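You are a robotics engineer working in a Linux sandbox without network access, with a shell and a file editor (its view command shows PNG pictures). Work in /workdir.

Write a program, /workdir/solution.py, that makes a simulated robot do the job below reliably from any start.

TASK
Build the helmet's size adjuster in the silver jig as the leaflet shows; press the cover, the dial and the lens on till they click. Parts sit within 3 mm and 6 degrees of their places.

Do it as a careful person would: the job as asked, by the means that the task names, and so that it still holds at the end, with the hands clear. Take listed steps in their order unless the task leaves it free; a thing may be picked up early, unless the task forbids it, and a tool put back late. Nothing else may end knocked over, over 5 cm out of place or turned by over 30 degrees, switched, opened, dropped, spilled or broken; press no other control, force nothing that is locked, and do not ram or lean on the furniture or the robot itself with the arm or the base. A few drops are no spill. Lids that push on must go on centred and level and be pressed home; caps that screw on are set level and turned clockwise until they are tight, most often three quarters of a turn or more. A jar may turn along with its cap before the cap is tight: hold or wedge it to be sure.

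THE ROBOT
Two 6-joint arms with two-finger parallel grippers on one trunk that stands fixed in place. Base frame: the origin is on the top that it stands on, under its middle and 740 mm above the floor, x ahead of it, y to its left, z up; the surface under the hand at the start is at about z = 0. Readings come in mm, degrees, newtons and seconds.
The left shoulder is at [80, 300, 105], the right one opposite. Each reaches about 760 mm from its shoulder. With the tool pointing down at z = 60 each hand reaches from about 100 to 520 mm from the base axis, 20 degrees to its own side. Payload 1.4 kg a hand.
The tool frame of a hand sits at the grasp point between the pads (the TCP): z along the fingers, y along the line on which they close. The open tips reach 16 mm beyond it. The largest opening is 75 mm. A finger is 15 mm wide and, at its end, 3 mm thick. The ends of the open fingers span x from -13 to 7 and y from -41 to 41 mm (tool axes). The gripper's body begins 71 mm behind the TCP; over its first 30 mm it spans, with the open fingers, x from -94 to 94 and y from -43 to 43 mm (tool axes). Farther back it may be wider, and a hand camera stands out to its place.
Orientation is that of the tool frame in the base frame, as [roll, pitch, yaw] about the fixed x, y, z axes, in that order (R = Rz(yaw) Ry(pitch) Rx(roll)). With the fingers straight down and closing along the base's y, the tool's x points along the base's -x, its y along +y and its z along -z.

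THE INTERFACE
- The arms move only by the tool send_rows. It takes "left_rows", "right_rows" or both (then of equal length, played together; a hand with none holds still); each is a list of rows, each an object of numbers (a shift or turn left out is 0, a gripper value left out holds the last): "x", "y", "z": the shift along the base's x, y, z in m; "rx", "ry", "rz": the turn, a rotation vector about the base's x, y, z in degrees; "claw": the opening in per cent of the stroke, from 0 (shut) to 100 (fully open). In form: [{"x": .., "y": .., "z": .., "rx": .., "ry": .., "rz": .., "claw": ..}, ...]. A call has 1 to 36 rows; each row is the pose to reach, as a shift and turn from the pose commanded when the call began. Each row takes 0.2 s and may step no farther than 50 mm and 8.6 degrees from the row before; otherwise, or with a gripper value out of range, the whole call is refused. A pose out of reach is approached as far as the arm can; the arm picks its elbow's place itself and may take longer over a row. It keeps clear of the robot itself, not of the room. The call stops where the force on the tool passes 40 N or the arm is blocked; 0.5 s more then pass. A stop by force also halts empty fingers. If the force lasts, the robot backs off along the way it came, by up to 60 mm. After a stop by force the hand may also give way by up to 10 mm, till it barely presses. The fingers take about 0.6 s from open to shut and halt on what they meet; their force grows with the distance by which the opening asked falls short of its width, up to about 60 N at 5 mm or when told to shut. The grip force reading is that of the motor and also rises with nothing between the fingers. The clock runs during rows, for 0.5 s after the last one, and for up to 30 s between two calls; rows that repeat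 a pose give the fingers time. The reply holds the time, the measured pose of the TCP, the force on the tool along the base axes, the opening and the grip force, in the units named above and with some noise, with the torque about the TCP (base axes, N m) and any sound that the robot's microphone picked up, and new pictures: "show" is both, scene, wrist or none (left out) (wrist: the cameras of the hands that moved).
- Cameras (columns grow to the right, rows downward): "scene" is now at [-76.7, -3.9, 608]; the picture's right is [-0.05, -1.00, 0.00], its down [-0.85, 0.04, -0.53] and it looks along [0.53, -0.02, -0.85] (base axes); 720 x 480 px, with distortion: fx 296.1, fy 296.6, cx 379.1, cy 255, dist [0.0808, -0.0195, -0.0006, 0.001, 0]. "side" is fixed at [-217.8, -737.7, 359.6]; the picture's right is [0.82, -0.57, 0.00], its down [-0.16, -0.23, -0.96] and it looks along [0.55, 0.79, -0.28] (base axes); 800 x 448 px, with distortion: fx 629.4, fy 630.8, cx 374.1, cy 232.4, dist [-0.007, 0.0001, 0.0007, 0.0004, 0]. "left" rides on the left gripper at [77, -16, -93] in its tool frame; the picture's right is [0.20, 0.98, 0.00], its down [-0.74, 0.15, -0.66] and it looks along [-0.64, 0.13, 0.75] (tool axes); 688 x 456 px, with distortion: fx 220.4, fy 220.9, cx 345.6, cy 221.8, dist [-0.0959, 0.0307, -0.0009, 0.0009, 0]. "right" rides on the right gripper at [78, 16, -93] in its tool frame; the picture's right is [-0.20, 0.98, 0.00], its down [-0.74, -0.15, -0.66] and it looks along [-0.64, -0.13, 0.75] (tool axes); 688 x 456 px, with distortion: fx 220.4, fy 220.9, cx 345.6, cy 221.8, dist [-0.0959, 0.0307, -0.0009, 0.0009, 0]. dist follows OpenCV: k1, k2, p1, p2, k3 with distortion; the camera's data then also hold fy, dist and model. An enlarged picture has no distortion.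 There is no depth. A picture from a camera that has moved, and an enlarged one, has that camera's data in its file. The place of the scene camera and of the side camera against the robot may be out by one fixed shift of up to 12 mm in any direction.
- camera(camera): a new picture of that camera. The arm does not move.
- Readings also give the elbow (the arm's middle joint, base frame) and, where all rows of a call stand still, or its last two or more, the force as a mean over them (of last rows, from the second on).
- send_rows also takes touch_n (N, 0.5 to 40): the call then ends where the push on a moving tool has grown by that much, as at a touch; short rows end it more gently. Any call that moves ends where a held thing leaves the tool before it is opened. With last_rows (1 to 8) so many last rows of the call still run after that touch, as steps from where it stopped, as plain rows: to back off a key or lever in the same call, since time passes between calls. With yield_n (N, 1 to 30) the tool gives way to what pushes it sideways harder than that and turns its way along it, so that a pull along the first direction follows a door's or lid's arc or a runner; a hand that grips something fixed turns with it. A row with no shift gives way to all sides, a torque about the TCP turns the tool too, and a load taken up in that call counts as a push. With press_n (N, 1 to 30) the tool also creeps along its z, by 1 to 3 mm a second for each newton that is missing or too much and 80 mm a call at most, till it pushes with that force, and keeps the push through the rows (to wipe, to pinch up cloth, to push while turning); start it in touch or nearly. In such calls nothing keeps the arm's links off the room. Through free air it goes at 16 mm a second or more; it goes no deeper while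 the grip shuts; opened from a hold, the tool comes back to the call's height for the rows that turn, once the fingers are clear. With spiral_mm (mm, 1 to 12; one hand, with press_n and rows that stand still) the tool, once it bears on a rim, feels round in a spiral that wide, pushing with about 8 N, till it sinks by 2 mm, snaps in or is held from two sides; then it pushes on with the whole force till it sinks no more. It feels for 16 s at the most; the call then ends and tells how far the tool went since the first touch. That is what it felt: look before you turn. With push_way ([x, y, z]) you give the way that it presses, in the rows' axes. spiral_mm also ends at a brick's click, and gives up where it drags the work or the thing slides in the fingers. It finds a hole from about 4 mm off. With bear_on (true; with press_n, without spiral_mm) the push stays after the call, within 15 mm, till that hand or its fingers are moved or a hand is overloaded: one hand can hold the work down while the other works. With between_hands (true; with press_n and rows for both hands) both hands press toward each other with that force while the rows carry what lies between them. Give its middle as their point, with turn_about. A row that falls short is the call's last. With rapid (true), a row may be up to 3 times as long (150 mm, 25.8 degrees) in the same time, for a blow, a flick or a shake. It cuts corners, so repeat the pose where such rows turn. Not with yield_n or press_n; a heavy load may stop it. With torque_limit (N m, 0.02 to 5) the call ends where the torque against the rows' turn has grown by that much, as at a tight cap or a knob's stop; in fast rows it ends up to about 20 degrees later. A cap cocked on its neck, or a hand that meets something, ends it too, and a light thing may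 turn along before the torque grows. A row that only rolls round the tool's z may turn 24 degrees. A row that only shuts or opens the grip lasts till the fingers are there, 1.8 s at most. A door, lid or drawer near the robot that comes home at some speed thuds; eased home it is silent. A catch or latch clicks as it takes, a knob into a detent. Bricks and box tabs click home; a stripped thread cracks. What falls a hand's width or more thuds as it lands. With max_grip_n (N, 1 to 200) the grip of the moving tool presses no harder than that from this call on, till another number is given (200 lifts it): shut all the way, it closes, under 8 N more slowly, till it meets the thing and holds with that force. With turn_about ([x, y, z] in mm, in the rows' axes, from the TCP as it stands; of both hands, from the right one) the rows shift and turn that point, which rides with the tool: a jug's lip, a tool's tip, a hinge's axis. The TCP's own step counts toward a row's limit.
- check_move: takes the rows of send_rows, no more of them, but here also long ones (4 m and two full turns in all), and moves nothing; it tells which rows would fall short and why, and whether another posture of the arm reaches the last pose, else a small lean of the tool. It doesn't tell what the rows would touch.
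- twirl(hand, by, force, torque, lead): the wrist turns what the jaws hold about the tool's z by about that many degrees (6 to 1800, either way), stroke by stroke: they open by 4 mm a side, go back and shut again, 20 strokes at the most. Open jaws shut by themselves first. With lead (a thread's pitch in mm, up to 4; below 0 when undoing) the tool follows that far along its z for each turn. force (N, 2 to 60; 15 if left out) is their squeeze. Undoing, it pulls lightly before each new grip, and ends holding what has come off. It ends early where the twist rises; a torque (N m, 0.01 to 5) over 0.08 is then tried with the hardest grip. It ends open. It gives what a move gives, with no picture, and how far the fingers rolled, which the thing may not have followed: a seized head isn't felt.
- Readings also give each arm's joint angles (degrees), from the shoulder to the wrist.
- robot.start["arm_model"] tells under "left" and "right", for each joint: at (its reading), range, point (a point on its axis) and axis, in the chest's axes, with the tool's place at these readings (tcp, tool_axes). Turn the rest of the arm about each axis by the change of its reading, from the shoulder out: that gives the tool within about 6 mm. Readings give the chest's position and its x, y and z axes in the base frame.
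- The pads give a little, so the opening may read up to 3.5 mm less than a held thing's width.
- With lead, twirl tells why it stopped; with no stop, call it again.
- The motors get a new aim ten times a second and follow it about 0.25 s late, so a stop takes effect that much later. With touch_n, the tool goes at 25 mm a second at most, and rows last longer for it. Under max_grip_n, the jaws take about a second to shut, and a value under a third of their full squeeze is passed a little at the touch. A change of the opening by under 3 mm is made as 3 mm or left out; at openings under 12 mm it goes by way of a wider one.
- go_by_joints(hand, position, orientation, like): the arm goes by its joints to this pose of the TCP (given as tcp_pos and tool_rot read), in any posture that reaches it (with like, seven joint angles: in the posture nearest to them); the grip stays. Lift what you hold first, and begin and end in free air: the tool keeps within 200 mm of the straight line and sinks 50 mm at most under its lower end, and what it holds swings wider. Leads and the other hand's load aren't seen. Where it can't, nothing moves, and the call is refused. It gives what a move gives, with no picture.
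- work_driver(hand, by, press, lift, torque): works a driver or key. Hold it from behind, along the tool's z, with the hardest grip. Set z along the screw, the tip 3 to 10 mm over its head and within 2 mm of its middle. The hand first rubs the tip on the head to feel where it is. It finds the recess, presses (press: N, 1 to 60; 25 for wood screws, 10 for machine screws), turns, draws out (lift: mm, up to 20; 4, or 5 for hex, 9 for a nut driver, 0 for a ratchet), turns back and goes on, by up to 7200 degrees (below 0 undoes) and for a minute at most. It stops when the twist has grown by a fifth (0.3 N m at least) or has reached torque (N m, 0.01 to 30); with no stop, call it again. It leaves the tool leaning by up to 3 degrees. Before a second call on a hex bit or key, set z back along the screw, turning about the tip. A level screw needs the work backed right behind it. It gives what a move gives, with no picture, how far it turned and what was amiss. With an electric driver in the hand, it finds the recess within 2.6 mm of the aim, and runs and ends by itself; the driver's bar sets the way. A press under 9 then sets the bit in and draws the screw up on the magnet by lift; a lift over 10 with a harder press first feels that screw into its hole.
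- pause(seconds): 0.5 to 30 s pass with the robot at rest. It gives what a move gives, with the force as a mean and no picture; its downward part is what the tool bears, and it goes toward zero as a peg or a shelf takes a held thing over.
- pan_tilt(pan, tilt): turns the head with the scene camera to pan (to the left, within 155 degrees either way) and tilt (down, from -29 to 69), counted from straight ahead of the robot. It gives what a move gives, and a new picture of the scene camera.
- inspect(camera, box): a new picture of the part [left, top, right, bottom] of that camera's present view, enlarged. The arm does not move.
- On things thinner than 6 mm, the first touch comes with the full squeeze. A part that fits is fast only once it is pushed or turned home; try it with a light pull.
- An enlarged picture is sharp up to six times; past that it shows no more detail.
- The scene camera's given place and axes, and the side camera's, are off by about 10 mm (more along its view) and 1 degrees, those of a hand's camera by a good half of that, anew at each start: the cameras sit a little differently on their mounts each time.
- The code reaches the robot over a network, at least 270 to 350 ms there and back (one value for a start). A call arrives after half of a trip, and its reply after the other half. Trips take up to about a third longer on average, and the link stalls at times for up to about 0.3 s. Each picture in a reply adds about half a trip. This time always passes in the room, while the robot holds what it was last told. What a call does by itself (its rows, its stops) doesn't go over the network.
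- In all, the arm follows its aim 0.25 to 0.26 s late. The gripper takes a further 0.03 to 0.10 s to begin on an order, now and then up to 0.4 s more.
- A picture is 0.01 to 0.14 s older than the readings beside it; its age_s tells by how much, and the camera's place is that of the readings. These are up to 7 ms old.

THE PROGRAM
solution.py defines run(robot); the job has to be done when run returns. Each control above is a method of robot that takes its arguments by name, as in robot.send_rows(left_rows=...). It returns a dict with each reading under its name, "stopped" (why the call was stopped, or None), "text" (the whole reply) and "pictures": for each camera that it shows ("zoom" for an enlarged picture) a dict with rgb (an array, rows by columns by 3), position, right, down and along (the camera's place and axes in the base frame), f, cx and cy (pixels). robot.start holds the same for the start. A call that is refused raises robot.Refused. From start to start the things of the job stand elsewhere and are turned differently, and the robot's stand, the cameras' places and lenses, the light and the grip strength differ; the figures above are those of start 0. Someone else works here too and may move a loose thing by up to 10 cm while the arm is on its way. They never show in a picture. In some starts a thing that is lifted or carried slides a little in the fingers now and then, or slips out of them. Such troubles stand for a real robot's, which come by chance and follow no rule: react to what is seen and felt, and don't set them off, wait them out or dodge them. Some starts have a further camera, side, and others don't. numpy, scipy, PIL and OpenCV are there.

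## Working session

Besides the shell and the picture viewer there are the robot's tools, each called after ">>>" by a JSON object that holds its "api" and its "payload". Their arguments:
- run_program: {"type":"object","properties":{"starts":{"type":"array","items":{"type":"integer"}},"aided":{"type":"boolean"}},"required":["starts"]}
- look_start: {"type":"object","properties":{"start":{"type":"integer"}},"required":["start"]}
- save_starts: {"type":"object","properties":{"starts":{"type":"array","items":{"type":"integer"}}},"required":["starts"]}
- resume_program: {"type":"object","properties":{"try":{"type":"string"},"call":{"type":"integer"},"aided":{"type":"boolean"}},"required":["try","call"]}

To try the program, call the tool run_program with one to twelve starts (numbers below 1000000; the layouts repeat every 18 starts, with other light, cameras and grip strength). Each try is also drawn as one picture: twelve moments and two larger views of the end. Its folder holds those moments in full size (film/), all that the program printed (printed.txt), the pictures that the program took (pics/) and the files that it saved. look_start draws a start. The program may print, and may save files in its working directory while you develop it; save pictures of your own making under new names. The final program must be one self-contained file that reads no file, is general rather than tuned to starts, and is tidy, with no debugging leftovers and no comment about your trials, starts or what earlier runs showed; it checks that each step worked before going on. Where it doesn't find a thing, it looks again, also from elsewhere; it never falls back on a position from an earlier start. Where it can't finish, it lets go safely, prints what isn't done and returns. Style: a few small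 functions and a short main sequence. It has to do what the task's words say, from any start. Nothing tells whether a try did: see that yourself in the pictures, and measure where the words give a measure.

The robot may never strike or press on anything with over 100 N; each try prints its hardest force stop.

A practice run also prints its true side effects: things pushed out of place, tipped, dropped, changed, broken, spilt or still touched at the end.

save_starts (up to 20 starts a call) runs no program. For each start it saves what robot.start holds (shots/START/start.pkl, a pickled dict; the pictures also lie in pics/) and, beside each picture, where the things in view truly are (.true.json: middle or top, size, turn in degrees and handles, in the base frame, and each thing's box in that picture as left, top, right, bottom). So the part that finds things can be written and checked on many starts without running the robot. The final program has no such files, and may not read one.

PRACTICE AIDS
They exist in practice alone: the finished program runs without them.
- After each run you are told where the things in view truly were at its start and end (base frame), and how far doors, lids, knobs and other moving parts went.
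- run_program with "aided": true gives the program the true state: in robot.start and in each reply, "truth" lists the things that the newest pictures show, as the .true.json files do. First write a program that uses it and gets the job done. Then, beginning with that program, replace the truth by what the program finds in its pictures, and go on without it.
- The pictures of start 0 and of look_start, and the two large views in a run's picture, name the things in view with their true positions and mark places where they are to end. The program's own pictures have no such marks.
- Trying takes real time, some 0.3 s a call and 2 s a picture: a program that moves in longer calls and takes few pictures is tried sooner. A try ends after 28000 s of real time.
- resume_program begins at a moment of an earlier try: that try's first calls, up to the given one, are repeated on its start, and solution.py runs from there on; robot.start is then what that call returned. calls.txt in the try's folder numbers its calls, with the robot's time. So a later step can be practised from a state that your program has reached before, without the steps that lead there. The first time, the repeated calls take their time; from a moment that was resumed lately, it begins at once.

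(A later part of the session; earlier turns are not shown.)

```bash
cd /workdir && cat src/g_job.py
```

```text
# ---------------------------------------------------------------- keeping track of the bench

PARKED = (120, 280, 180)  # swing outward, radius and height of the wrist
ASIDE = PARKED, (0, 380, 175)
SWEEP = [(x, y, 0) for x in (50, 220, 400) for y in (-480, -290, -100, 100, 290, 480) if (x, abs(y)) != (50, 290)]
SURE = 1.2        # a part that showed less clearly than this is looked at from nearby first
CONFIRMED = 0.47  # a thing counts as seen where this share of its edges shows


@dataclass
class Held:
    arm: Arm
    part: Part
    hold: np.ndarray    # the part's pose in the tool frame
    share: float = 1.0  # the share of its edges that showed there

    def pose(self):
        return self.arm.pose() @ self.hold

    def tool_for(self, T, height=0.0):
        return raised(T @ inv(self.hold), height)


class Bench:
    """The robot, and what it knows of the things before it."""

    def __init__(self, robot):
        self.arms = [Arm(robot, side) for side in ("left", "right")]
        self.scene, self.scene_error = Camera(robot, "scene"), np.eye(4)
        self.stand, self.leaflet, self.jig, *self.trays = fixtures()
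        self.parts = parts()
        self.things = [self.stand, self.leaflet, self.jig, *self.trays, *self.parts]
        self.planner = Planner(self.arms, self.things)
        self.held = None
        robot.pan_tilt(pan=0, tilt=60)

    def loose(self):
        return [part for part in self.parts if not part.fitted]

    def screens(self, but=None):
        """The parts on and over the jig, as what may hide something there."""
        placed = [(part, self.held.pose() if self.held and self.held.part is part else part.pose)
                  for part in self.parts if part is not but and part.pose is not None]
        return [(part.detail, T, -0.2 if but and part.fitted else 0.7) for part, T in placed
                if self.jig.distance(T[:3, 3]) < 90]

    def go(self, arm, goal, opening=None, onward=(), least=-40):
        """Take a hand to a pose, from which it has to be able to go onward, with at least so much room on the way."""
        load = (self.held.part, self.held.hold) if self.held and self.held.arm is arm else ()
        for poses in self.planner.routes(arm, goal, least, *load):
            if arm.can_follow([*poses, goal, *onward], opening):
                arm.follow(poses, opening)
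                log_arm(arm, "go room %.0f" % self.planner.route_room, gap(goal, arm.pose()))  #DEV
                return
        raise NoWay(f"the {arm.side} arm finds no way")

    def looks_at(self, arm, place):
        """Take the empty hand to one pose after the other from which its camera sees a place."""
        for lookout in itertools.islice(self.planner.lookouts(arm, place), 4):
            with contextlib.suppress(NoWay):
                self.go(arm, lookout, 75, least=15)
                yield

    def park(self, arm, place=PARKED):
        goal = arm.tool([place[0] * arm.sign, *place[1:], 0, 0, 0])
        if norm(gap(arm.pose(), goal)) > 40:
            self.go(arm, goal)

    def overview(self):
        """A picture of the whole bench, tied to the base frame by the arms' base plates."""
        view = self.scene.panorama()
        T, share = locate(self.stand.shape, view, np.eye(4), 50, (12, 12, 15, 0.7, 0.7, 1), 2)
        log("  stand %.2f" % share, gap(np.eye(4), T))  #DEV
        if share > 0.65:
            self.scene_error = T
        view.T = inv(self.scene_error) @ view.T
        return view

    def search(self, view):
        """Look in a view for all that hasn't been seen clearly; the plain grey parts come last."""
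        search = Search(view, [(self.stand.shape, np.eye(4), -20)] + [(arm.bulk(), np.eye(4), 0) for arm in self.arms])
        loose, supports = sorted(self.loose(), key=lambda part: part.colour is None), []
        for thing in [thing for thing in self.things if thing not in loose] + loose:
            if thing.clarity < 1:
                found = search.find(thing, supports if thing in loose else [])
                thing.clarity, thing.pose = max([(thing.clarity, thing.pose), *found], key=FIRST)
            if thing.clarity > 0:
                search.claim(thing)
                if thing is self.leaflet:
                    search.masks.append((thing.shape, thing.pose, 0))
                elif thing is not self.stand and (thing not in loose or thing.edge and thing.colour):
                    supports.append(thing)
        log_search(self, view)  #DEV

    def survey(self, wanted):
        """Find the loose things anew, with the arms in one place after the other till the wanted ones are clear."""
        for thing in self.leaflet, *self.loose():
            thing.clarity = 0.0
        for place in ASIDE:
            for arm in self.arms:
                self.park(arm, place)
            self.search(self.overview())
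            if all(thing.clarity >= 1 for thing in wanted):
                break
        if self.jig.pose is None:
            raise Trouble("the jig isn't to be seen")
        self.jig.pose = upright((*self.jig.pose[:2, 3], 0), yaw_of(self.jig.pose) % 180 - 180)
        bands = [part for part in self.loose() if part.rests is PROPPED and part.clarity >= 1]
        poses = sorted((band.pose for band in bands), key=lambda T: norm(gap(T, self.jig.pose)[:2]))
        for band, T in zip(bands, poses):
            band.pose = T

    def search_below(self, arm, place):
        """A search in the hand camera's view of a place, and the things that are known to lie there."""
        view = arm.look(around(place, 130))
        masks = [(self.stand.shape, np.eye(4), -20), (self.leaflet.shape, self.leaflet.pose, 0), *view.screens]
        search, known = Search(view, [mask for mask in masks if mask[1] is not None]), []
        for thing in self.leaflet, self.jig, *self.trays, *self.parts:
            if thing.clarity >= 1 and thing.distance(place) < 280:
                T, share = locate(thing.shape, view, thing.pose, 18, (8, 8, 3, 1.5, 1.5, 3))
                known.append(replace(thing, pose=T if share > 0.4 else thing.pose))
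                search.claim(known[-1])
        return search, known

    def scout(self, part):
        """Look for a part with the hands' cameras: first where it seemed to be, then all over the bench."""
        last, part.clarity = part.pose, 0.0
        guess = (self.jig.pose if last is None else last)[:3, 3] * (1, 1, 0)
        for place in sorted([guess, *np.array(SWEEP, float)], key=lambda place: norm(place - guess)):
            arm = min(self.arms, key=lambda arm: norm(arm.shoulder - place))
            self.employ(arm)
            for _ in itertools.islice(self.looks_at(arm, place), 1):
                search, known = self.search_below(arm, place)
                found = search.find(part, known)[:3]
                log_scout(search.view, part, known, *(found + [(0, None)])[0])  #DEV
                leads = [(T, 0.55 if clarity < SURE else 0.4, 15) for clarity, T in found if clarity > 0.55]
                if place is guess and last is not None:
                    leads.append((last, 0.55, 35))
                for T, least, within in leads:
                    if sight_part(arm, part, T, least) and part.apart(T, part.pose, search.view.T[:3, 3]) < within:
                        part.clarity, part.misses = SURE, []
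                        return
                part.pose = last
        raise Trouble(f"the {part.name} isn't to be seen")

    def sight_jig(self, arm, rough=False):
        """Correct the arm by where its camera shows the jig."""
        jig = self.jig
        view = arm.look(jig.extent(jig.pose, 15 if rough else 0), self.screens())
        seen, share = (jig.pose, 0) if rough else locate(jig.shape, view, jig.pose, 8, (3, 3, 1.5, 0.7, 0.7, 1), 1)
        if share < 0.6:
            wider = locate(jig.shape, view, jig.pose, 35, (10, 10, 5, 2, 2, 4), 10)
            seen, share = max((seen, share), wider, key=SECOND)
        log_fit("jig", view, jig.shape, jig.pose, seen, share)  #DEV
        if share < CONFIRMED:
            raise Trouble("the jig doesn't look as it should")
        arm.correct(seen, jig.pose)

    def employ(self, arm):
        """Get the other arm out of the way, and let this one take its bearings if it has none."""
        self.park(next(other for other in self.arms if other is not arm))
        if arm.oriented:
            return
        for _ in self.looks_at(arm, self.jig.pose[:3, 3]):
            with contextlib.suppress(Trouble):
                arm.calibrate()
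                self.sight_jig(arm, rough=True)
                arm.oriented = True
                log("  error", arm.side, arm.error)  #DEV
                return
        raise Trouble(f"the {arm.side} arm can't take its bearings")


# ---------------------------------------------------------------- picking up and setting down

def gripping(arm, part):
    return -5 < arm.opening() - part.grip[2] < 3


def leans_of(part, T):
    """Other ways, as turns in its own frame, in which a part may rest that is thought to be at T."""
    if toppled(T):
        return [rot(T[2, :3], a) for a in (0, 10, -10, 180, 170, -170)]
    roll, pitch = np.minimum(12, 400 / np.abs(part.shape.points).max(axis=0)[1::-1])
    leans = [rot("x", a) for a in (0, roll, -roll)] + [rot("y", a) for a in (pitch, -pitch)]
    return leans + [R @ rot("z", 180) for R in leans if part.rests is PROPPED]


def sight_part(arm, part, T, least=CONFIRMED, rough=True):
    """Measure with the hand's camera where a part lies that is expected at T. Returns whether it showed."""
    T = lying(T) if toppled(T) else T
    shape, view = part.looks(T), arm.look(part.extent(T, 28 if rough else 5))
    if rough:
        seen, share = locate(shape, view, T, 32, (10, 10, 7, 3, 3, 4), 12 if part.round else 6, leans_of(part, T))
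    else:
        seen, share = locate(shape, view, T, 4, (2, 2, 1, 1.5, 1.5, 2), 12 * toppled(T))
    log_fit(part.name + (" rough" if rough else " fine"), view, shape, T, seen, share)  #DEV
    if share < least:
        part.misses.append(T[:3, 3])
    else:
        part.pose = lying(seen) if toppled(T) else seen
    return share >= least


def sight_held(held, view):
    """Measure how a part sits in the fingers; if it doesn't show as well as before, it may have slid."""
    shape, expected = held.part.looks(held.pose()), held.pose()
    seen, share = fit(shape, [view], expected, (0.7, 0.7, 0.5, 1, 1, 1), (3, 2, 1.5, 1, 1))
    if share < 0.9 * held.share:
        leans = [rot(held.hold[1, :3], angle) for angle in (0, 5, -5, 11, -11, 18, -18)]
        seen, share = max((seen, share), locate(shape, view, expected, 8, [2] * 6, 0, leans), key=SECOND)
    log_fit(held.part.name + " held", view, shape, expected, seen, share)  #DEV
    if share < CONFIRMED or not gripping(held.arm, held.part):
        raise Trouble(f"the {held.part.name} isn't held as it should be")
    held.hold, held.share = inv(held.arm.pose()) @ seen, share


def reach_for(bench, part, height):
    """Take an open hand to this height over a part, for the best grasp to which there is a way. Returns the grasp."""
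    for _ in range(40):
        grasp = bench.planner.pick(part, bench.jig.pose)
        log_plan(bench, part, grasp)  #DEV
        arm, T = grasp.arm, part.pose @ grasp.tool
        bench.employ(arm)
        part.attempts.append((arm, T))
        try:
            bench.go(arm, backed(T, height), part.grip[2] + GAP, onward=[backed(T, -3), raised(T, 28)])
            return grasp
        except NoWay:
            part.barred.append(part.attempts.pop())
    raise Trouble(f"the {part.name} is out of reach")


def approach(bench, part):
    """Bring a hand just over a part, and measure the part from there. Returns the grasp."""
    clear = part.shape.corners()[:, 2].max() - part.grip[1] + 3
    for _ in range(4):
        grasp, thought = reach_for(bench, part, clear + 20), part.pose
        if not sight_part(grasp.arm, part, thought):
            break
        twist = upright((0, 0, 0), -yaw_of(inv(thought) @ part.pose) * part.round)
        T = part.pose @ twist @ grasp.tool
        if norm(gap(thought, part.pose @ twist)) < 12 and grasp.arm.slack(T, backed(T, clear)) > 1:
            if grasp.arm.can_follow([backed(T, clear), backed(T, -2)]):
                grasp.arm.settle(backed(T, clear), 1.5, 2, 1.5)
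                if not sight_part(grasp.arm, part, part.pose, rough=False):
                    break
                return replace(grasp, tool=twist @ grasp.tool)
        part.attempts.pop()
    raise Trouble(f"the {part.name} isn't where it seemed to be")


def take(bench, part, grasp):
    """Pick a part up."""
    arm, T = grasp.arm, part.pose @ grasp.tool
    arm.move(backed(T, 3), 0.3)
    arm.settle(T, 1.0, 0.8, 1.2, tries=8)
    held = Held(arm, part, inv(arm.pose()) @ part.pose)
    log_arm(arm, "grasp", gap(T, arm.pose()))  #DEV
    if norm(gap(T, arm.pose())[:3]) > 4:
        raise Trouble(f"the fingers don't get round the {part.name}")
    arm.grip(0)
    log_arm(arm, "shut")  #DEV
    if not gripping(arm, part):
        raise Trouble(f"the fingers missed the {part.name}")
    bench.held = held
    arm.move(raised(arm.pose(), 28))
    sight_held(held, arm.look(part.extent(held.pose(), 6)))
    part.attempts.pop()
    return held


def let_go(bench):
    arm, part = bench.held.arm, bench.held.part
    arm.ease()
    arm.grip(max(arm.opening() + 6, part.grip[2] + GAP))
    log_arm(arm, "open")  #DEV
    bench.held = None
    arm.move(backed(arm.pose(), 32))


def set_down(bench, held):
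    """Put the held part in a free place on the bench."""
    arm, goal = held.arm, bench.planner.spot(held.arm, held.part, held.hold, bench.jig.pose)
    log("  spot", goal[:3, 3], round(yaw_of(goal)), round(tilt_of(goal)))  #DEV
    bench.go(arm, held.tool_for(goal, 28))
    arm.settle(held.tool_for(goal, 7), 3, 2, 3)
    for _ in range(3):
        if arm.load() < 3:
            arm.press(3, rows=6)
            log_arm(arm, "touch", gap(goal, held.pose()))  #DEV
    held.part.pose = at_rest(held.pose())
    let_go(bench)


def free_hands(bench):
    """Put down what is held, and take the hands away from the work."""
    held = bench.held
    if held:
        held.part.pose = at_rest(held.pose())
        held.arm.ease()
        held.arm.move(raised(held.arm.pose(), 25))
        if held.arm.opening() > 3:
            set_down(bench, held)
        bench.held = None
    for arm in bench.arms:
        if arm.pose()[2, 3] < 70:
            arm.ease()
            arm.grip(arm.opening() + 8)
            arm.move(backed(arm.pose(), 32))


# ---------------------------------------------------------------- building

PROBES = [rot("z", 137.5 * k) @ (0.45 * math.sqrt(k), 0, 0) for k in range(24)]  # a spiral round the aim


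def sight_seated(bench, part, view, reach):
    """Where a part in the jig shows if it sits at the height that is expected, and the share of its edges that show."""
    view.screens += bench.screens(but=part)
    doubt = 0.7, 0.7, 0.1, 0.1, 0.1, 3 if part.round else 1
    seen, share = locate(part.detail, view, part.pose, reach, doubt, 12 * part.round)
    log_fit(part.name + " seated", view, part.detail, part.pose, seen, share)  #DEV
    return upright((*seen[:2, 3], part.pose[2, 3]), yaw_of(seen)), share


def align(bench, held, goal, height):
    """Bring the held part to this height over its seat, looking at the jig, at the part and at what it goes onto,
    till the looks tell nothing new. Returns the seat."""
    arm, part = held.arm, held.part
    base = next((other for other in bench.parts if other.name == part.onto), None)
    for _ in range(3):
        arm.settle(held.tool_for(goal, height), 1.2, 1.5, 1.0, tries=4)
        before = held.pose()
        bench.sight_jig(arm)
        view = arm.look(np.r_[part.extent(held.pose(), 6), part.extent(raised(goal, -8), 6)])
        sight_held(held, view)
        if arm.slack(held.tool_for(goal), held.tool_for(goal, height)) < 1 or lean_of(inv(held.hold)) > 24:
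            raise Trouble(f"the {part.name} has turned in the fingers")
        if base:
            T, share = sight_seated(bench, base, view, 1)
            if share > CONFIRMED and norm(gap(bench.jig.pose, T)[:2]) < 2:
                base.pose = T
            goal = moved(goal, gap(goal, base.pose)[:3] * (1, 1, 0))
        if norm(gap(before, held.pose())) < 2:
            break
    return goal


def lower(held, goal):
    """Lower the held part till it bears on something; twist a round one that catches. Returns whether it went in."""
    arm, part = held.arm, held.part

    def home():
        miss = gap(goal, held.pose())
        return miss[2] < (3.5 if part.push else 2.5) and norm(miss[:2]) < 4.5

    arm.settle(held.tool_for(goal, part.entry + 3), 0.5, 1.2, 0.4, tries=5)
    log_arm(arm, "ready", gap(goal, held.pose()))  #DEV
    for height in np.linspace(part.entry + 3, 0, math.ceil(part.entry / 6 + 1.5))[1:]:
        if arm.load() < 4:
            arm.move(held.tool_for(goal, height), 0.15)
            log_arm(arm, "down %.0f" % height, gap(goal, held.pose()))  #DEV
    arm.press(6)
    log_arm(arm, "press", gap(goal, held.pose()))  #DEV
    if part.round and not home():
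        arm.wring(held.pose()[:3, 3], 6)
        log_arm(arm, "wring", gap(goal, held.pose()))  #DEV
    return home()


def insert(bench, held, goal):
    """Put the held part into its seat and let go of it. If it catches, lift it and try a little to the side."""
    arm, part = held.arm, held.part
    top = max(apply(thing.pose, thing.shape.corners())[:, 2].max() for thing in bench.things
              if thing is bench.jig or thing in bench.parts and thing.fitted)
    hover = max(part.entry + 16, top - goal[2, 3] + 10)
    bench.go(arm, held.tool_for(goal, hover))
    goal = align(bench, held, goal, hover)
    for offset in PROBES:
        log("  probe", offset)  #DEV
        goal = align(bench, held, goal, part.entry + 4)
        if lower(held, moved(goal, offset)):
            part.pose = goal
            return let_go(bench)
        arm.ease()
        arm.move(raised(arm.pose(), 5))
    raise Trouble(f"the {part.name} won't go in")


def sits_right(bench, arm, part):
    """Look whether a part sits in its seat; one that sits too high or askew seems to lie to the side."""
    goal = part.pose
    part.pose = raised(goal, 1.2 * bool(part.push and not arm.clicked))
    bench.sight_jig(arm)
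    T, share = sight_seated(bench, part, arm.look(part.extent(part.pose, 10)), 5 if part.round else 18)
    miss = gap(part.pose, T)
    in_place = norm(gap(bench.jig.pose @ part.seat, T)[:2]) < 2.6
    right = share > CONFIRMED and in_place and (part.round or abs(miss[5]) < 4)
    part.pose = upright(goal[:3, 3] + 0.7 * miss[:3], yaw_of(T)) if right else goal
    return right


def press_home(arm, part):
    """Press on the middle of a part with the fingertips till it clicks."""
    opening, level = part.push
    turns = [downward(yaw, tilt) for yaw in range(0, 360, 15) for tilt in (0, 8, 16)]
    T = min((pose(R, apply(part.pose, (0, 0, level)) - R @ FINGERTIP) for R in turns),
            key=lambda T: strain(arm, T, raised(T, 25)) + lean_of(T) + 0.1 * norm(gap(T, arm.pose())[3:]))
    arm.follow(arm.between(arm.pose(), raised(T, 22), 0.5), opening)
    arm.settle(raised(T, 5), 0.8, 1.5, 3)
    for force, rows in (5, 6), (14, 6), (24, 8), (30, 14):
        if not arm.clicked:
            arm.press(force, rows)
            log_arm(arm, "push %d" % force, gap(T, arm.pose()))  #DEV
    for _ in range(5):
        if not arm.clicked and arm.load() < 35 and not arm.reply["stopped"]:
            arm.send([np.r_[0, 0, -2.0 * k, 0, 0, 0] for k in (1, 2, 2)])
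            log_arm(arm, "more", gap(T, arm.pose()))  #DEV
    arm.ease()
    log_arm(arm, "eased", gap(T, arm.pose()))  #DEV
    arm.move(raised(arm.pose(), 25))


def finish(bench, arm, part):
    """See that a part sits in its seat, and press it till it clicks if it has to; if in doubt, look from elsewhere."""
    for _ in itertools.chain([None], bench.looks_at(arm, part.pose[:3, 3])):
        with contextlib.suppress(Trouble):
            if sits_right(bench, arm, part):
                if part.push and not arm.clicked:
                    press_home(arm, part)
                if arm.clicked or not part.push:
                    break
        log("  DOUBT", part.name)  #DEV
    else:
        if not (part.push and arm.clicked):
            raise Trouble(f"the {part.name} doesn't sit right")
    part.fitted, part.clarity = True, math.inf


def doubtful(part):
    return part.clarity < SURE or part.missed_at(part.pose)


def advance(bench, part):
    """Carry a part, or one that is in its way, to its next place."""
    planner, jig = bench.planner, bench.jig.pose
    if doubtful(part) or toppled(part.pose):
        bench.scout(part)
    blocker = (planner.in_the_way(part, part.pose, 0) or planner.in_the_way(part, raised(jig @ part.seat, -5), 5)
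               or planner.pick(part, jig).blocker)
    if blocker and doubtful(blocker):
        return bench.scout(blocker)
    held = take(bench, blocker or part, approach(bench, blocker or part))
    cost, goal, blocker = planner.seating(held.arm, held.part, held.hold, jig)
    log("  seating %.0f" % cost, blocker and blocker.name)  #DEV
    if held.part is not part or cost == math.inf or blocker:
        return set_down(bench, held)
    held.arm.clicked = False
    insert(bench, held, goal)
    finish(bench, held.arm, part)


def fit_part(bench, part):
    look_again = part.clarity < SURE
    for _ in range(14):
        try:
            if look_again:
                free_hands(bench)
                bench.survey([part])
                look_again = False
            snapshot(bench, part)  #DEV
            advance(bench, part)
        except Trouble as trouble:
            print(f"Trying again, as {trouble}.")
            log("TROUBLE", trouble)  #DEV
            look_again = True
        if part.fitted:
            return
    raise Trouble(f"the {part.name} could not be fitted")


def withdraw(bench):
    """Leave the hands empty and clear of the work."""
    for _ in range(3):
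        with contextlib.suppress(Trouble):
            free_hands(bench)
            for arm in bench.arms:
                bench.park(arm)
            return
    print("The hands could not be taken clear.")


def run(robot):
    robot = Counted(robot)  #DEV
    if RESUME: return resume(robot)  #DEV
    if SHUFFLE: return shuffle(robot)  #DEV
    bench = Bench(robot)
    try:
        bench.survey(bench.things)
        for part in bench.parts:
            log("==", part.name, "t=%.0f" % max(a.reply["clock"] for a in bench.arms))  #DEV
            fit_part(bench, part)
        print("The size adjuster is built.")
    except Trouble as trouble:
        print(f"Stopped, as {trouble}. Not fitted:", ", ".join(part.name for part in bench.loose()))
    withdraw(bench)
    log("end t=%.0f" % max(a.reply["clock"] for a in bench.arms))  #DEV
```

```bash
cd /workdir && cat build.py src/devlog.py; cat lg.sh ov.py; ls runs | tail -30
```

```text
import glob,sys,re
dev='final' not in sys.argv
s=''.join(open(f).read() for f in sorted(glob.glob('/workdir/src/[a-g]_*.py')))
if dev: s+=open('/workdir/src/devlog.py').read()
else: s=''.join(l for l in s.splitlines(True) if not l.rstrip().endswith('#DEV'))
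if 'resume' in sys.argv:
    i=sys.argv.index('resume'); s+='RESUME=(%r,%s); STEPS=%s\n'%(sorted(glob.glob('/workdir/runs/%s*'%sys.argv[i+1]))[-1],sys.argv[i+2],sys.argv[i+3])
if 'shuffle' in sys.argv: s+='SHUFFLE=%s\n'%sys.argv[sys.argv.index('shuffle')+1]
compile(s,'solution.py','exec'); open('/workdir/solution.py','w').write(s); print(len(s.splitlines()),'lines', 'dev' if dev else 'final')


# ==== DEV
import pickle, time, json, os
np.set_printoptions(precision=1, suppress=True, linewidth=200, floatmode='fixed')
COUNT = [0]
def log(*a):
    with open('log.txt', 'a') as f: print(*a, file=f)
def keep(view, tag, items, **kw):
    COUNT[0] += 1; n = COUNT[0]; os.makedirs('ov', exist_ok=True)
    rgb = np.clip(view.rgb, 0, 255).astype(np.uint8)
    flat = lambda s: s.__dict__
    pickle.dump(dict(png=cv2.imencode('.png', rgb)[1], f=view.f, cx=view.centre[0], cy=view.centre[1], T=view.T, tag=tag,
                     screens=[(flat(s), T, g) for s, T, g in view.screens], **kw), open('ov/%03d.pkl' % n, 'wb'))
    im = rgb[:, :, ::-1].copy()
    for shape, T in items:
        p, t = view.visible(shape, T)
        if len(p) == 0: continue
        best = view.match(apply(T, p), t @ T[:3, :3].T, 1.0)[3]
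        for u, b in zip(view.project(apply(T, p))[0], best):
            cv2.circle(im, tuple(int(round(x)) for x in u), 1, (0, 255, 0) if b > .4 else (0, 0, 255), -1)
    cv2.putText(im, '%d %s' % (n, tag), (5, 20), 0, .6, (0, 255, 255), 2)
    cv2.imwrite('ov/%03d.jpg' % n, im)
    return n
def log_fit(tag, view, shape, expected, seen, share):
    n = keep(view, '%s %.2f' % (tag, share), [(shape, seen)], expected=expected, seen=seen, shape=shape.__dict__)
    log('  #%d %s %.2f' % (n, tag, share), gap(expected, seen), 'at', seen[:3, 3], 'tilt %.0f' % tilt_of(seen))
def log_search(bench, view):
    n = keep(view, 'search', [(t.shape, t.pose) for t in bench.things if t.clarity > 0])
    log('  #%d search' % n, '; '.join('%s %.1f' % (t.name, t.clarity) + (' (%.0f,%.0f,%.0f t%.0f)' % (*t.pose[:3, 3], tilt_of(t.pose)) if t.clarity else '') for t in bench.things if t.clarity < 99))
def log_scout(view, part, known, clarity, T):
    n = keep(view, 'scout %s %.1f' % (part.name, clarity), [(t.shape, t.pose) for t in known] + ([] if T is None else [(part.shape, T)]))
    log('  #%d scout' % n, part.name, '%.1f' % clarity, None if T is None else (T[:3, 3], round(tilt_of(T))))
def log_plan(bench, part, grasp):
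    T = part.pose @ grasp.tool; arm = grasp.arm
    log('  plan', part.name, arm.side, 'cost %.0f tilt %.0f lean %.0f x %.0f' % (grasp.cost, lean_of(grasp.tool), lean_of(T), apply(grasp.tool, FINGERTIP)[0]), 'room %.1f' % bench.planner.room(arm, T, part, part.grip[2] + GAP)[0], arm.posture(T))
def log_arm(arm, tag, off=None):
    r = arm.reply
    log('    ', tag, '' if off is None else off, 'F', r[arm.side + '_ft_force'], 'open', arm.opening(), *[l[:200] for l in r['text'].split('\n') if not l.startswith(('left', 'right', 'chest', 'head', 'clock', 'stops so'))])

RESUME = None
class Counted:
    """counts calls"""
    def __init__(s, r): s.r, s.n, s.start, s.Refused, s.last = r, 0, r.start, r.Refused, {}
    def __getattr__(s, k):
        f = getattr(s.r, k)
        def g(*a, **kw):
            out = f(*a, **kw); s.n += 1
            if k == 'send_rows':
                side = 'left' if 'left_rows' in kw else 'right'; rows = kw[side + '_rows']; r = rows[-1]
                step = np.array([1000 * r['x'], 1000 * r['y'], 1000 * r['z'], r['rx'], r['ry'], r['rz']])
                now = pose(Rotation.from_euler('xyz', out[side + '_tool_rot'], degrees=True).as_matrix(), out[side + '_tcp_pos'])
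                went = gap(s.last[side], now) if side in s.last else step * 0
                s.last[side] = now
                with open('trace.txt', 'a') as t: print(s.n, side[0], len(rows), 'ask', step, 'went', went, 'at', now[:3, 3], 'F', out[side + '_ft_force'], 'M', out[side + '_wrist_torque'], 'J', out[side + '_joint angles'], 'op', out[side + '_opening'], {a: b for a, b in kw.items() if 'rows' not in a} or '', file=t)
            extra = [l[:160] for l in out.get('text', '').split('\n') if l.startswith('heard') or 'stopped' in l and 'None' not in l]
            if out.get('stopped') or extra: log('      ! call', s.n, k, out.get('stopped'), extra)
            return out
        return g
def snapshot(bench, part):
    robot = bench.arms[0].robot
    strip = lambda r: {k: v for k, v in r.items() if k != 'pictures'}
    st = dict(things={t.name: {k: getattr(t, k) for k in ('pose', 'clarity', 'misses', 'fitted') if hasattr(t, k)} for t in bench.things},
              arms=[dict(reply=strip(a.reply), error=a.error, oriented=a.oriented, mount=a.mount) for a in bench.arms],
              bench={k: getattr(bench, k) for k in ('scene_error',)}, n=robot.n)
    os.makedirs('ov', exist_ok=True)
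    if not os.path.exists('ov/start.pkl'): pickle.dump(bench.start_ if hasattr(bench, 'start_') else dict(robot.start), open('ov/start.pkl', 'wb'))
    pickle.dump(st, open('ov/state%04d.pkl' % robot.n, 'wb')); log('  snapshot call', robot.n)
def resume(robot):
    folder, n = RESUME
    st = pickle.load(open('%s/ov/state%04d.pkl' % (folder, n), 'rb'))
    robot.start = pickle.load(open(folder + '/ov/start.pkl', 'rb')); robot.n = n
    bench = Bench(robot)
    for t in bench.things: t.__dict__.update(st['things'][t.name])
    for a, d in zip(bench.arms, st['arms']): a.__dict__.update(d)
    bench.__dict__.update(st['bench'])
    for part in bench.loose()[:STEPS]:
        log('==', part.name)
        try: fit_part(bench, part)
        except Trouble as t: return print('Stopped', t)
SHUFFLE = None
def shuffle(robot):
    bench = Bench(robot)
    bench.survey(bench.things)
    rng = np.random.default_rng(int(abs(robot.start['left_tcp_pos'][0] * 1000 + robot.start['right_tcp_pos'][1] * 70)))
    jig, pl = bench.jig.pose[:2, 3], bench.planner
    for part in [bench.parts[k] for k in SHUFFLE]:
        try:
            if doubtful(part) or toppled(part.pose): bench.scout(part)
            if toppled(part.pose) or pl.in_the_way(part, part.pose, 0) or pl.pick(part, bench.jig.pose).blocker: continue
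            held = take(bench, part, approach(bench, part)); arm = held.arm
            skin = part.shape.skin(3)
            for _ in range(20000):
                xy = jig + (rng.uniform((-180, -450), (150, 60)) if part.round else rng.uniform((-180, -110), (180, 380)))
                goal = upright((*xy, 14.5), rng.uniform(0, 360)); T = held.tool_for(goal)
                others = [t for t in pl.others(part) if t is not bench.stand and t is not bench.leaflet]
                low = min(t.distance(apply(raised(goal, -12.5), skin)).min() for t in others)
                if low > -1 or xy[0] < 130: continue
                if part.round and abs(min(t.distance(np.array([*xy, 2.0])) for t in others) - 1.5) > 3.4: continue
                if min(t.distance(apply(goal, skin)).min() for t in pl.others(part)) < 0.5: continue
                if strain(arm, T, raised(T, 30)) < 30 and pl.room(arm, T, part, part.grip[2] + GAP)[0] > 3: break
            else: raise Trouble('no place')
            log('SHUFFLE', part.name, goal[:3, 3], round(yaw_of(goal)))
            bench.go(arm, raised(T, 25)); arm.settle(T, 1, 1.5, 3)
            part.pose = raised(goal, -8); let_go(bench)
        except Trouble as t:
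            log('shuffle trouble', t); free_hands(bench); bench.survey([part])
    withdraw(bench)
    fresh = Bench(robot)
    for a, b in zip(fresh.arms, bench.arms): a.reply = b.reply
    log('SHUFFLED')
    try:
        fresh.survey(fresh.things)
        for part in fresh.parts[:4]:
            log('==', part.name); fit_part(fresh, part)
        print('Done up to the pinion.')
    except Trouble as t: print('Stopped', t)
    withdraw(fresh)
# lg.sh RUN from to [grep -v pattern]
cut -c1-400 runs/$1*/log.txt | sed -e 's/leaflet [^;]*; //; s/jig [^;]*; rail tray[^;]*; peg tray[^;]*; //' | sed -n "/$2/,/$3/p" | grep -vE "${4:-XXXX}" | sed -e 's/  */ /g; s/\[ /[/g' | cut -c1-${5:-150}
import sys,glob
from mont import mont
# ov.py run cols scale idx...   -> v/a.png
run=sorted(glob.glob('runs/%s*'%sys.argv[1]))[-1]
fs=[f for i in sys.argv[4:] for f in sorted(glob.glob('%s/ov/%03d*.jpg'%(run,int(i))))]
mont('v/a.png',fs,int(sys.argv[2]),float(sys.argv[3]))
030_start91
030_start93
030_start94
030_start97
030_start98
030_start99
031_start107
031_start109
031_start111
031_start112
031_start113
031_start114
031_start115
031_start116
031_start117
031_start118
031_start120
031_start121
032_start1009
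032_start1010
032_start1012
032_start1013
032_start1014
032_start1016
032_start1017
032_start1018
032_start1020
032_start1021
032_start1022
032_start1023
```

```bash
cd /workdir && python build.py final && awk 'length>120' solution.py | head; bash lg.sh 032_start1012 "SHUFFLE pinion" "xxxx" "go room|snapshot" 170 | head -120
```

```text
1664 lines final
SHUFFLE pinion [279.2 10.6 14.5] -60
 open F [0.6, 0.4, -0.1] open 22.3
SHUFFLED
 stand 0.91 [-0.9 -9.1 2.6 0.1 -0.7 0.1]
 #14 search housing 2.6 (36,147,1 t0); left band 1.8 (372,374,7 t6); right band 0.0; pinion 1.7 (289,11,-1 t0); cover 5.2 (160,225,-1 t0); ratchet ring 3.2 (305,-270,14 t
 stand 0.91 [-0.9 -9.2 2.8 0.2 -0.6 0.1]
 #15 search housing 2.6 (36,147,1 t0); left band 1.8 (372,374,7 t6); right band 0.0; pinion 1.7 (289,11,-1 t0); cover 5.2 (160,225,-1 t0); ratchet ring 3.2 (305,-270,14 t
== housing
 plan housing left cost 18 tilt 8 lean 8 x 0 room 3.7 [-113.4 207.7 73.9 6.8 4.3 -34.5]
 calibrate left 0.96 [6.0 2.5 -8.5 0.2 -0.0 0.1]
 #16 jig 0.72 [-3.1 -5.0 2.3 -0.9 0.3 2.7] at [237.4 5.1 2.3] tilt 1
 error left [0.0 0.0 -2.7 0.6 0.7 -2.7]
 CHECK 23 [-113.4 207.7 101.9 6.8 4.3 -34.5] left hand would fall short: row 15, 16, 17, 18, 19, 20, 21, 22, 23 (row 15: the arm would meet the robot's body; short by 8.0
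 CHECK 25 [-113.4 207.7 101.9 6.8 4.3 -34.5] left hand would fall short: row 17, 18, 19, 20, 21, 22, 23, 24, 25 (row 17: the arm would meet the robot's body; short by 14.
 CHECK 20 [-113.4 207.7 101.9 6.8 4.3 -34.5] left hand would fall short: row 14, 15, 16, 17, 18, 19, 20 (row 14: the arm would meet the robot's body; short by 13.0 mm and
 CHECK 21 [-113.4 207.7 101.9 6.8 4.3 -34.5] left hand would fall short: row 14, 15, 16, 17, 18, 19, 20, 21 (row 14: the arm would meet the robot's body; short by 11.0 mm
 CHECK 20 [-113.4 207.7 101.9 6.8 4.3 -34.5] left hand would fall short: row 9, 10, 11, 12, 13, 14, 15, 16, 17, 18, 19, 20 (row 9: the arm would meet the robot's body; sh
 CHECK 18 [-113.4 207.7 101.9 6.8 4.3 -34.5] left hand would fall short: row 8, 9, 10, 11, 12, 13, 14, 15, 16, 17, 18 (row 8: the arm would meet the robot's body; short b
 CHECK 15 [-113.4 207.7 101.9 6.8 4.3 -34.5] left hand would fall short: row 7, 8, 9, 10, 11, 12, 13, 14, 15 (row 7: the arm would meet the robot's body; short by 19.0 mm
 CHECK 16 [-113.4 207.7 101.9 6.8 4.3 -34.5] left hand would fall short: row 7, 8, 9, 10, 11, 12, 13, 14, 15, 16 (row 7: the arm would meet the robot's body; short by 17.
 plan housing right cost 19 tilt 8 lean 8 x 0 room 3.7 [91.1 455.5 86.2 -4.5 -6.7 -58.9]
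 calibrate right 0.96 [1.7 3.6 -5.5 0.3 -0.1 0.1]
 #17 jig 0.74 [0.6 -13.0 2.0 -1.7 2.5 -2.0] at [241.1 -3.0 2.0] tilt 3
 error right [2.1 -1.9 0.0 -2.7 -1.4 -0.1]
 CHECK 10 [91.1 455.5 114.2 -4.5 -6.7 -58.9] right hand would fall short: row 9, 10 (row 9: the arm would meet the robot's body; short by 33.0 mm and 0.0 degrees; no clea
 CHECK 11 [91.1 455.5 114.2 -4.5 -6.7 -58.9] right hand would fall short: row 10, 11 (row 10: the arm would meet the robot's body; short by 31.0 mm and 0.0 degrees; no cl
 CHECK 12 [91.1 455.5 114.2 -4.5 -6.7 -58.9] right hand would fall short: row 11, 12 (row 11: the arm would meet the robot's body; short by 31.0 mm and 0.0 degrees; no cl
 CHECK 15 [91.1 455.5 114.2 -4.5 -6.7 -58.9] right hand would fall short: row 14 (row 14: the arm would meet the robot's body; short by 31.0 mm and 0.0 degrees; no clear 
 CHECK 24 [91.1 455.5 114.2 -4.5 -6.7 -58.9] right hand would fall short: row 15, 16, 17, 18, 19, 20, 21, 22, 23, 24 (row 15: the arm would meet the robot's body; short b
 CHECK 20 [91.1 455.5 114.2 -4.5 -6.7 -58.9] right hand would fall short: row 11, 12, 13, 14, 15, 16, 17, 18, 19, 20 (row 11: the arm would meet the robot's body; short b
 CHECK 15 [91.1 455.5 114.2 -4.5 -6.7 -58.9] right hand would fall short: row 8, 9, 10, 11, 12, 13, 14, 15 (row 8: the arm would meet the robot's body; short by 27.0 mm a
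 CHECK 19 [91.1 455.5 114.2 -4.5 -6.7 -58.9] right hand would fall short: row 11, 12, 13, 14, 15, 16, 17, 18, 19 (row 11: the arm would meet the robot's body; short by 37
 CHECK 16 [91.1 455.5 114.2 -4.5 -6.7 -58.9] right hand would fall short: row 8, 9, 10, 11, 12, 13, 14, 15, 16 (row 8: the arm would meet the robot's body; short by 24.0 
 CHECK 22 [91.1 455.5 114.2 -4.5 -6.7 -58.9] right hand would fall short: row 12, 13, 14, 15, 16, 17, 18, 19, 20, 21, 22 (row 12: the arm would meet the robot's body; sho
 CHECK 20 [91.1 455.5 114.2 -4.5 -6.7 -58.9] right hand would fall short: row 11, 12, 13, 14, 15, 16, 17, 18, 19, 20 (row 11: the arm would meet the robot's body; short b
 CHECK 18 [91.1 455.5 114.2 -4.5 -6.7 -58.9] right hand would fall short: row 9, 10, 11, 12, 13, 14, 15, 16, 17, 18 (row 9: the arm would meet the robot's body; short by 
 plan housing left cost 21 tilt 0 lean 0 x 0 room 1.8 [-109.1 187.7 81.0 0.3 -0.3 -39.0]
 #18 housing rough 0.67 [-2.6 -5.5 0.8 -2.0 -1.0 -0.0] at [32.9 141.3 1.6] tilt 2
 #19 housing fine 0.65 [-0.4 -0.1 0.0 -0.3 -0.1 0.2] at [32.4 141.2 1.6] tilt 2
 grasp [-0.2 0.1 0.2 -0.2 -0.0 -0.3] F [-0.4, -1.8, 1.0] open 43.2
 shut F [0.3, 0.5, 0.8] open 30.9
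 #20 housing held 0.64 [-0.9 -0.5 0.1 0.2 0.1 -0.5] at [32.2 139.4 27.4] tilt 2
 seating 3 None
 #21 jig 0.66 [-1.6 -1.7 0.2 -0.1 0.1 0.1] at [238.9 8.3 0.2] tilt 0
 #22 housing held 0.64 [0.0 -0.1 -0.1 0.1 0.0 -0.0] at [241.8 11.7 33.7] tilt 0
 #23 jig 0.67 [-0.6 -0.2 0.0 0.0 -0.0 -0.0] at [239.9 9.9 0.0] tilt 0
 #24 housing held 0.64 [-0.0 -0.0 -0.0 -0.0 0.1 0.0] at [240.7 11.3 32.6] tilt 0
 probe [0.0 0.0 0.0]
 #25 jig 0.66 [0.1 -0.5 0.0 -0.1 0.0 -0.1] at [240.7 9.5 0.0] tilt 0
 #26 housing held 0.64 [0.0 -0.0 -0.0 0.0 -0.0 0.0] at [241.2 9.6 26.4] tilt 1
 ready [0.7 -0.4 14.4 0.2 -0.7 -0.2] F [1.6, -2.6, 8.6] open 30.9
 press [0.6 -0.3 14.4 0.2 -0.7 -0.2] F [1.7, -2.0, 7.4] open 30.9
 probe [-0.3 0.3 0.0]
 #27 jig 0.66 [-0.0 -0.0 0.1 0.0 -0.0 -0.0] at [240.5 10.0 0.1] tilt 0
 #28 housing held 0.63 [-0.0 0.0 0.0 0.0 0.0 0.0] at [241.1 9.3 26.4] tilt 1
 ready [1.0 -1.0 14.4 0.2 -0.7 -0.1] F [1.4, -2.0, 6.7] open 30.9
 press [1.2 -0.9 14.0 -0.0 -0.8 -0.0] F [1.6, -2.7, 8.9] open 30.9
 probe [0.1 -0.6 0.0]
 #29 jig 0.66 [-0.1 0.1 -0.5 -0.1 0.0 0.0] at [240.4 10.1 -0.5] tilt 0
 #30 housing held 0.64 [0.0 -0.0 -0.0 0.1 -0.1 0.0] at [240.8 10.0 26.3] tilt 1
 ready [0.2 0.6 14.3 0.2 -0.9 -0.2] F [1.3, -2.6, 8.9] open 30.9
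 press [0.1 0.7 14.5 0.1 -1.0 -0.1] F [0.4, -1.9, 7.3] open 30.9
 probe [0.5 0.6 0.0]
 #31 jig 0.66 [0.3 0.2 -0.1 -0.0 0.1 0.1] at [240.8 10.2 -0.1] tilt 0
 #32 housing held 0.63 [-0.0 0.0 0.0 0.0 0.1 0.0] at [240.2 9.8 26.4] tilt 0
 ready [-0.8 -0.9 14.4 0.1 -0.5 -0.2] F [1.1, -1.0, 7.8] open 30.9
 press [-0.6 -0.8 14.4 0.1 -0.5 -0.2] F [0.6, 0.4, 7.5] open 30.9
 probe [-0.9 -0.2 0.0]
 #33 jig 0.67 [0.5 0.1 0.0 -0.0 0.1 0.1] at [241.0 10.2 0.0] tilt 0
 #34 housing held 0.62 [-0.0 0.0 0.0 0.1 0.0 0.0] at [240.1 9.6 26.5] tilt 0
 ready [0.4 -0.3 14.5 0.3 -0.3 -0.1] F [-0.2, -1.0, 6.5] open 30.9
 press [0.3 -0.3 14.5 0.3 -0.4 -0.1] F [0.3, -0.7, 7.3] open 30.9
 probe [0.8 -0.5 0.0]
 #35 jig 0.66 [0.5 0.2 0.0 0.1 -0.1 0.0] at [241.0 10.3 0.0] tilt 0
 #36 housing held 0.63 [0.0 -0.0 -0.0 0.0 -0.2 -0.0] at [240.4 9.1 26.4] tilt 1
 ready [-0.9 -0.5 14.4 0.0 -0.7 -0.1] F [-0.9, -0.9, 7.2] open 30.9
 press [-1.0 -0.3 14.4 0.0 -0.7 -0.1] F [0.9, -1.9, 7.8] open 30.9
 probe [-0.3 1.1 0.0]
 #37 jig 0.67 [-0.2 0.1 -0.4 -0.0 -0.1 0.0] at [240.3 10.2 -0.4] tilt 0
 #38 housing held 0.64 [-0.0 0.0 0.0 0.1 0.1 0.0] at [240.1 10.6 26.5] tilt 1
 ready [-0.1 -0.5 14.5 0.6 -0.2 -0.0] F [-1.4, 1.3, 7.7] open 30.9
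 press [-0.0 -0.7 14.4 0.5 -0.2 -0.0] F [-0.4, -0.3, 9.6] open 30.9
 probe [-0.5 -1.1 0.0]
 #39 jig 0.66 [-0.5 -0.2 0.1 -0.0 0.1 -0.1] at [240.0 9.9 0.1] tilt 0
 #40 housing held 0.65 [0.0 -0.0 -0.0 0.0 -0.1 0.0] at [242.6 7.9 26.8] tilt 1
 ready [2.6 -1.1 14.8 -0.7 -1.1 -0.0] F [1.5, -2.4, 7.3] open 30.9
 press [2.3 -1.0 15.0 -0.7 -1.1 -0.0] F [0.8, -1.2, 7.2] open 30.9
 probe [1.2 0.4 0.0]
 #41 jig 0.65 [-0.5 -0.8 0.0 -0.1 -0.1 -0.1] at [240.0 9.3 0.0] tilt 0
 #42 housing held 0.64 [-0.0 0.0 0.0 0.1 0.0 0.0] at [240.9 11.1 26.5] tilt 1
 ready [-0.9 0.6 14.5 0.4 -0.4 0.0] F [-1.4, 0.4, 8.0] open 30.9
 press [-0.6 0.7 14.5 0.4 -0.4 0.0] F [0.2, -0.9, 8.2] open 30.9
 probe [-1.2 0.5 0.0]
 #43 jig 0.65 [-0.4 0.0 0.3 0.0 0.1 -0.2] at [240.1 10.1 0.3] tilt 0
 #44 housing held 0.63 [-0.0 0.0 0.0 0.0 -0.0 0.0] at [241.6 9.5 26.4] tilt 1
 ready [2.3 -1.0 14.4 0.4 -0.6 0.1] F [-0.2, -2.1, 8.6] open 30.9
 press [2.2 -0.8 14.5 0.4 -0.6 0.1] F [1.6, -1.8, 7.3] open 30.9
 probe [0.6 -1.3 0.0]
 #45 jig 0.66 [-0.1 -0.0 0.0 0.0 0.0 0.0] at [240.4 10.0 0.0] tilt 0
 #46 housing held 0.64 [0.0 0.0 0.0 0.0 -0.1 0.0] at [240.7 9.2 26.4] tilt 1
 ready [-0.4 0.5 14.4 0.2 -0.7 0.1] F [1.8, -2.3, 8.3] open 30.9
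 press [-0.1 1.0 14.4 0.2 -0.7 0.2] F [1.5, -1.6, 8.2] open 30.9
 probe [0.4 1.4 0.0]
 #47 jig 0.67 [0.7 0.2 -0.5 0.0 -0.0 0.1] at [241.2 10.2 -0.5] tilt 0
 #48 housing held 0.63 [-0.0 0.0 0.0 0.1 -0.0 0.0] at [239.4 11.2 26.4] tilt 1
 ready [-1.6 -0.3 14.4 0.8 -0.5 0.1] F [-0.8, 2.0, 6.9] open 30.9
 press [-1.6 -0.6 14.4 0.8 -0.5 0.1] F [-0.2, 0.1, 7.4] open 30.9
 probe [-1.4 -0.8 0.0]
 #49 jig 0.66 [0.0 0.3 0.4 0.0 0.1 0.0] at [240.5 10.4 0.4] tilt 0
 #50 housing held 0.64 [0.0 -0.0 -0.0 0.0 -0.1 -0.0] at [241.5 7.0 26.4] tilt 1
 ready [2.3 -2.3 14.4 -0.4 -1.4 0.1] F [2.0, -2.3, 10.6] open 30.9
 press [2.3 -1.9 14.5 -0.5 -1.4 0.1] F [0.3, -0.1, 8.4] open 30.9
 probe [1.6 -0.4 0.0]
 #51 jig 0.67 [0.7 0.3 0.1 -0.1 -0.0 0.1] at [241.2 10.4 0.1] tilt 0
 #52 housing held 0.63 [-0.0 0.0 0.0 0.1 0.1 0.0] at [239.8 10.2 26.5] tilt 0
 ready [-2.3 0.5 14.5 0.3 -0.1 0.1] F [0.3, -1.0, 6.9] open 30.9
 press [-2.3 0.5 14.4 0.3 -0.1 0.1] F [0.1, -1.1, 7.4] open 30.9
 probe [-1.0 1.4 0.0]
 #53 jig 0.67 [0.2 0.1 -0.3 0.0 0.0 0.1] at [240.7 10.2 -0.3] tilt 0
 #54 housing held 0.63 [-0.0 -0.0 0.0 0.1 0.0 0.0] at [239.4 9.9 26.5] tilt 0
```

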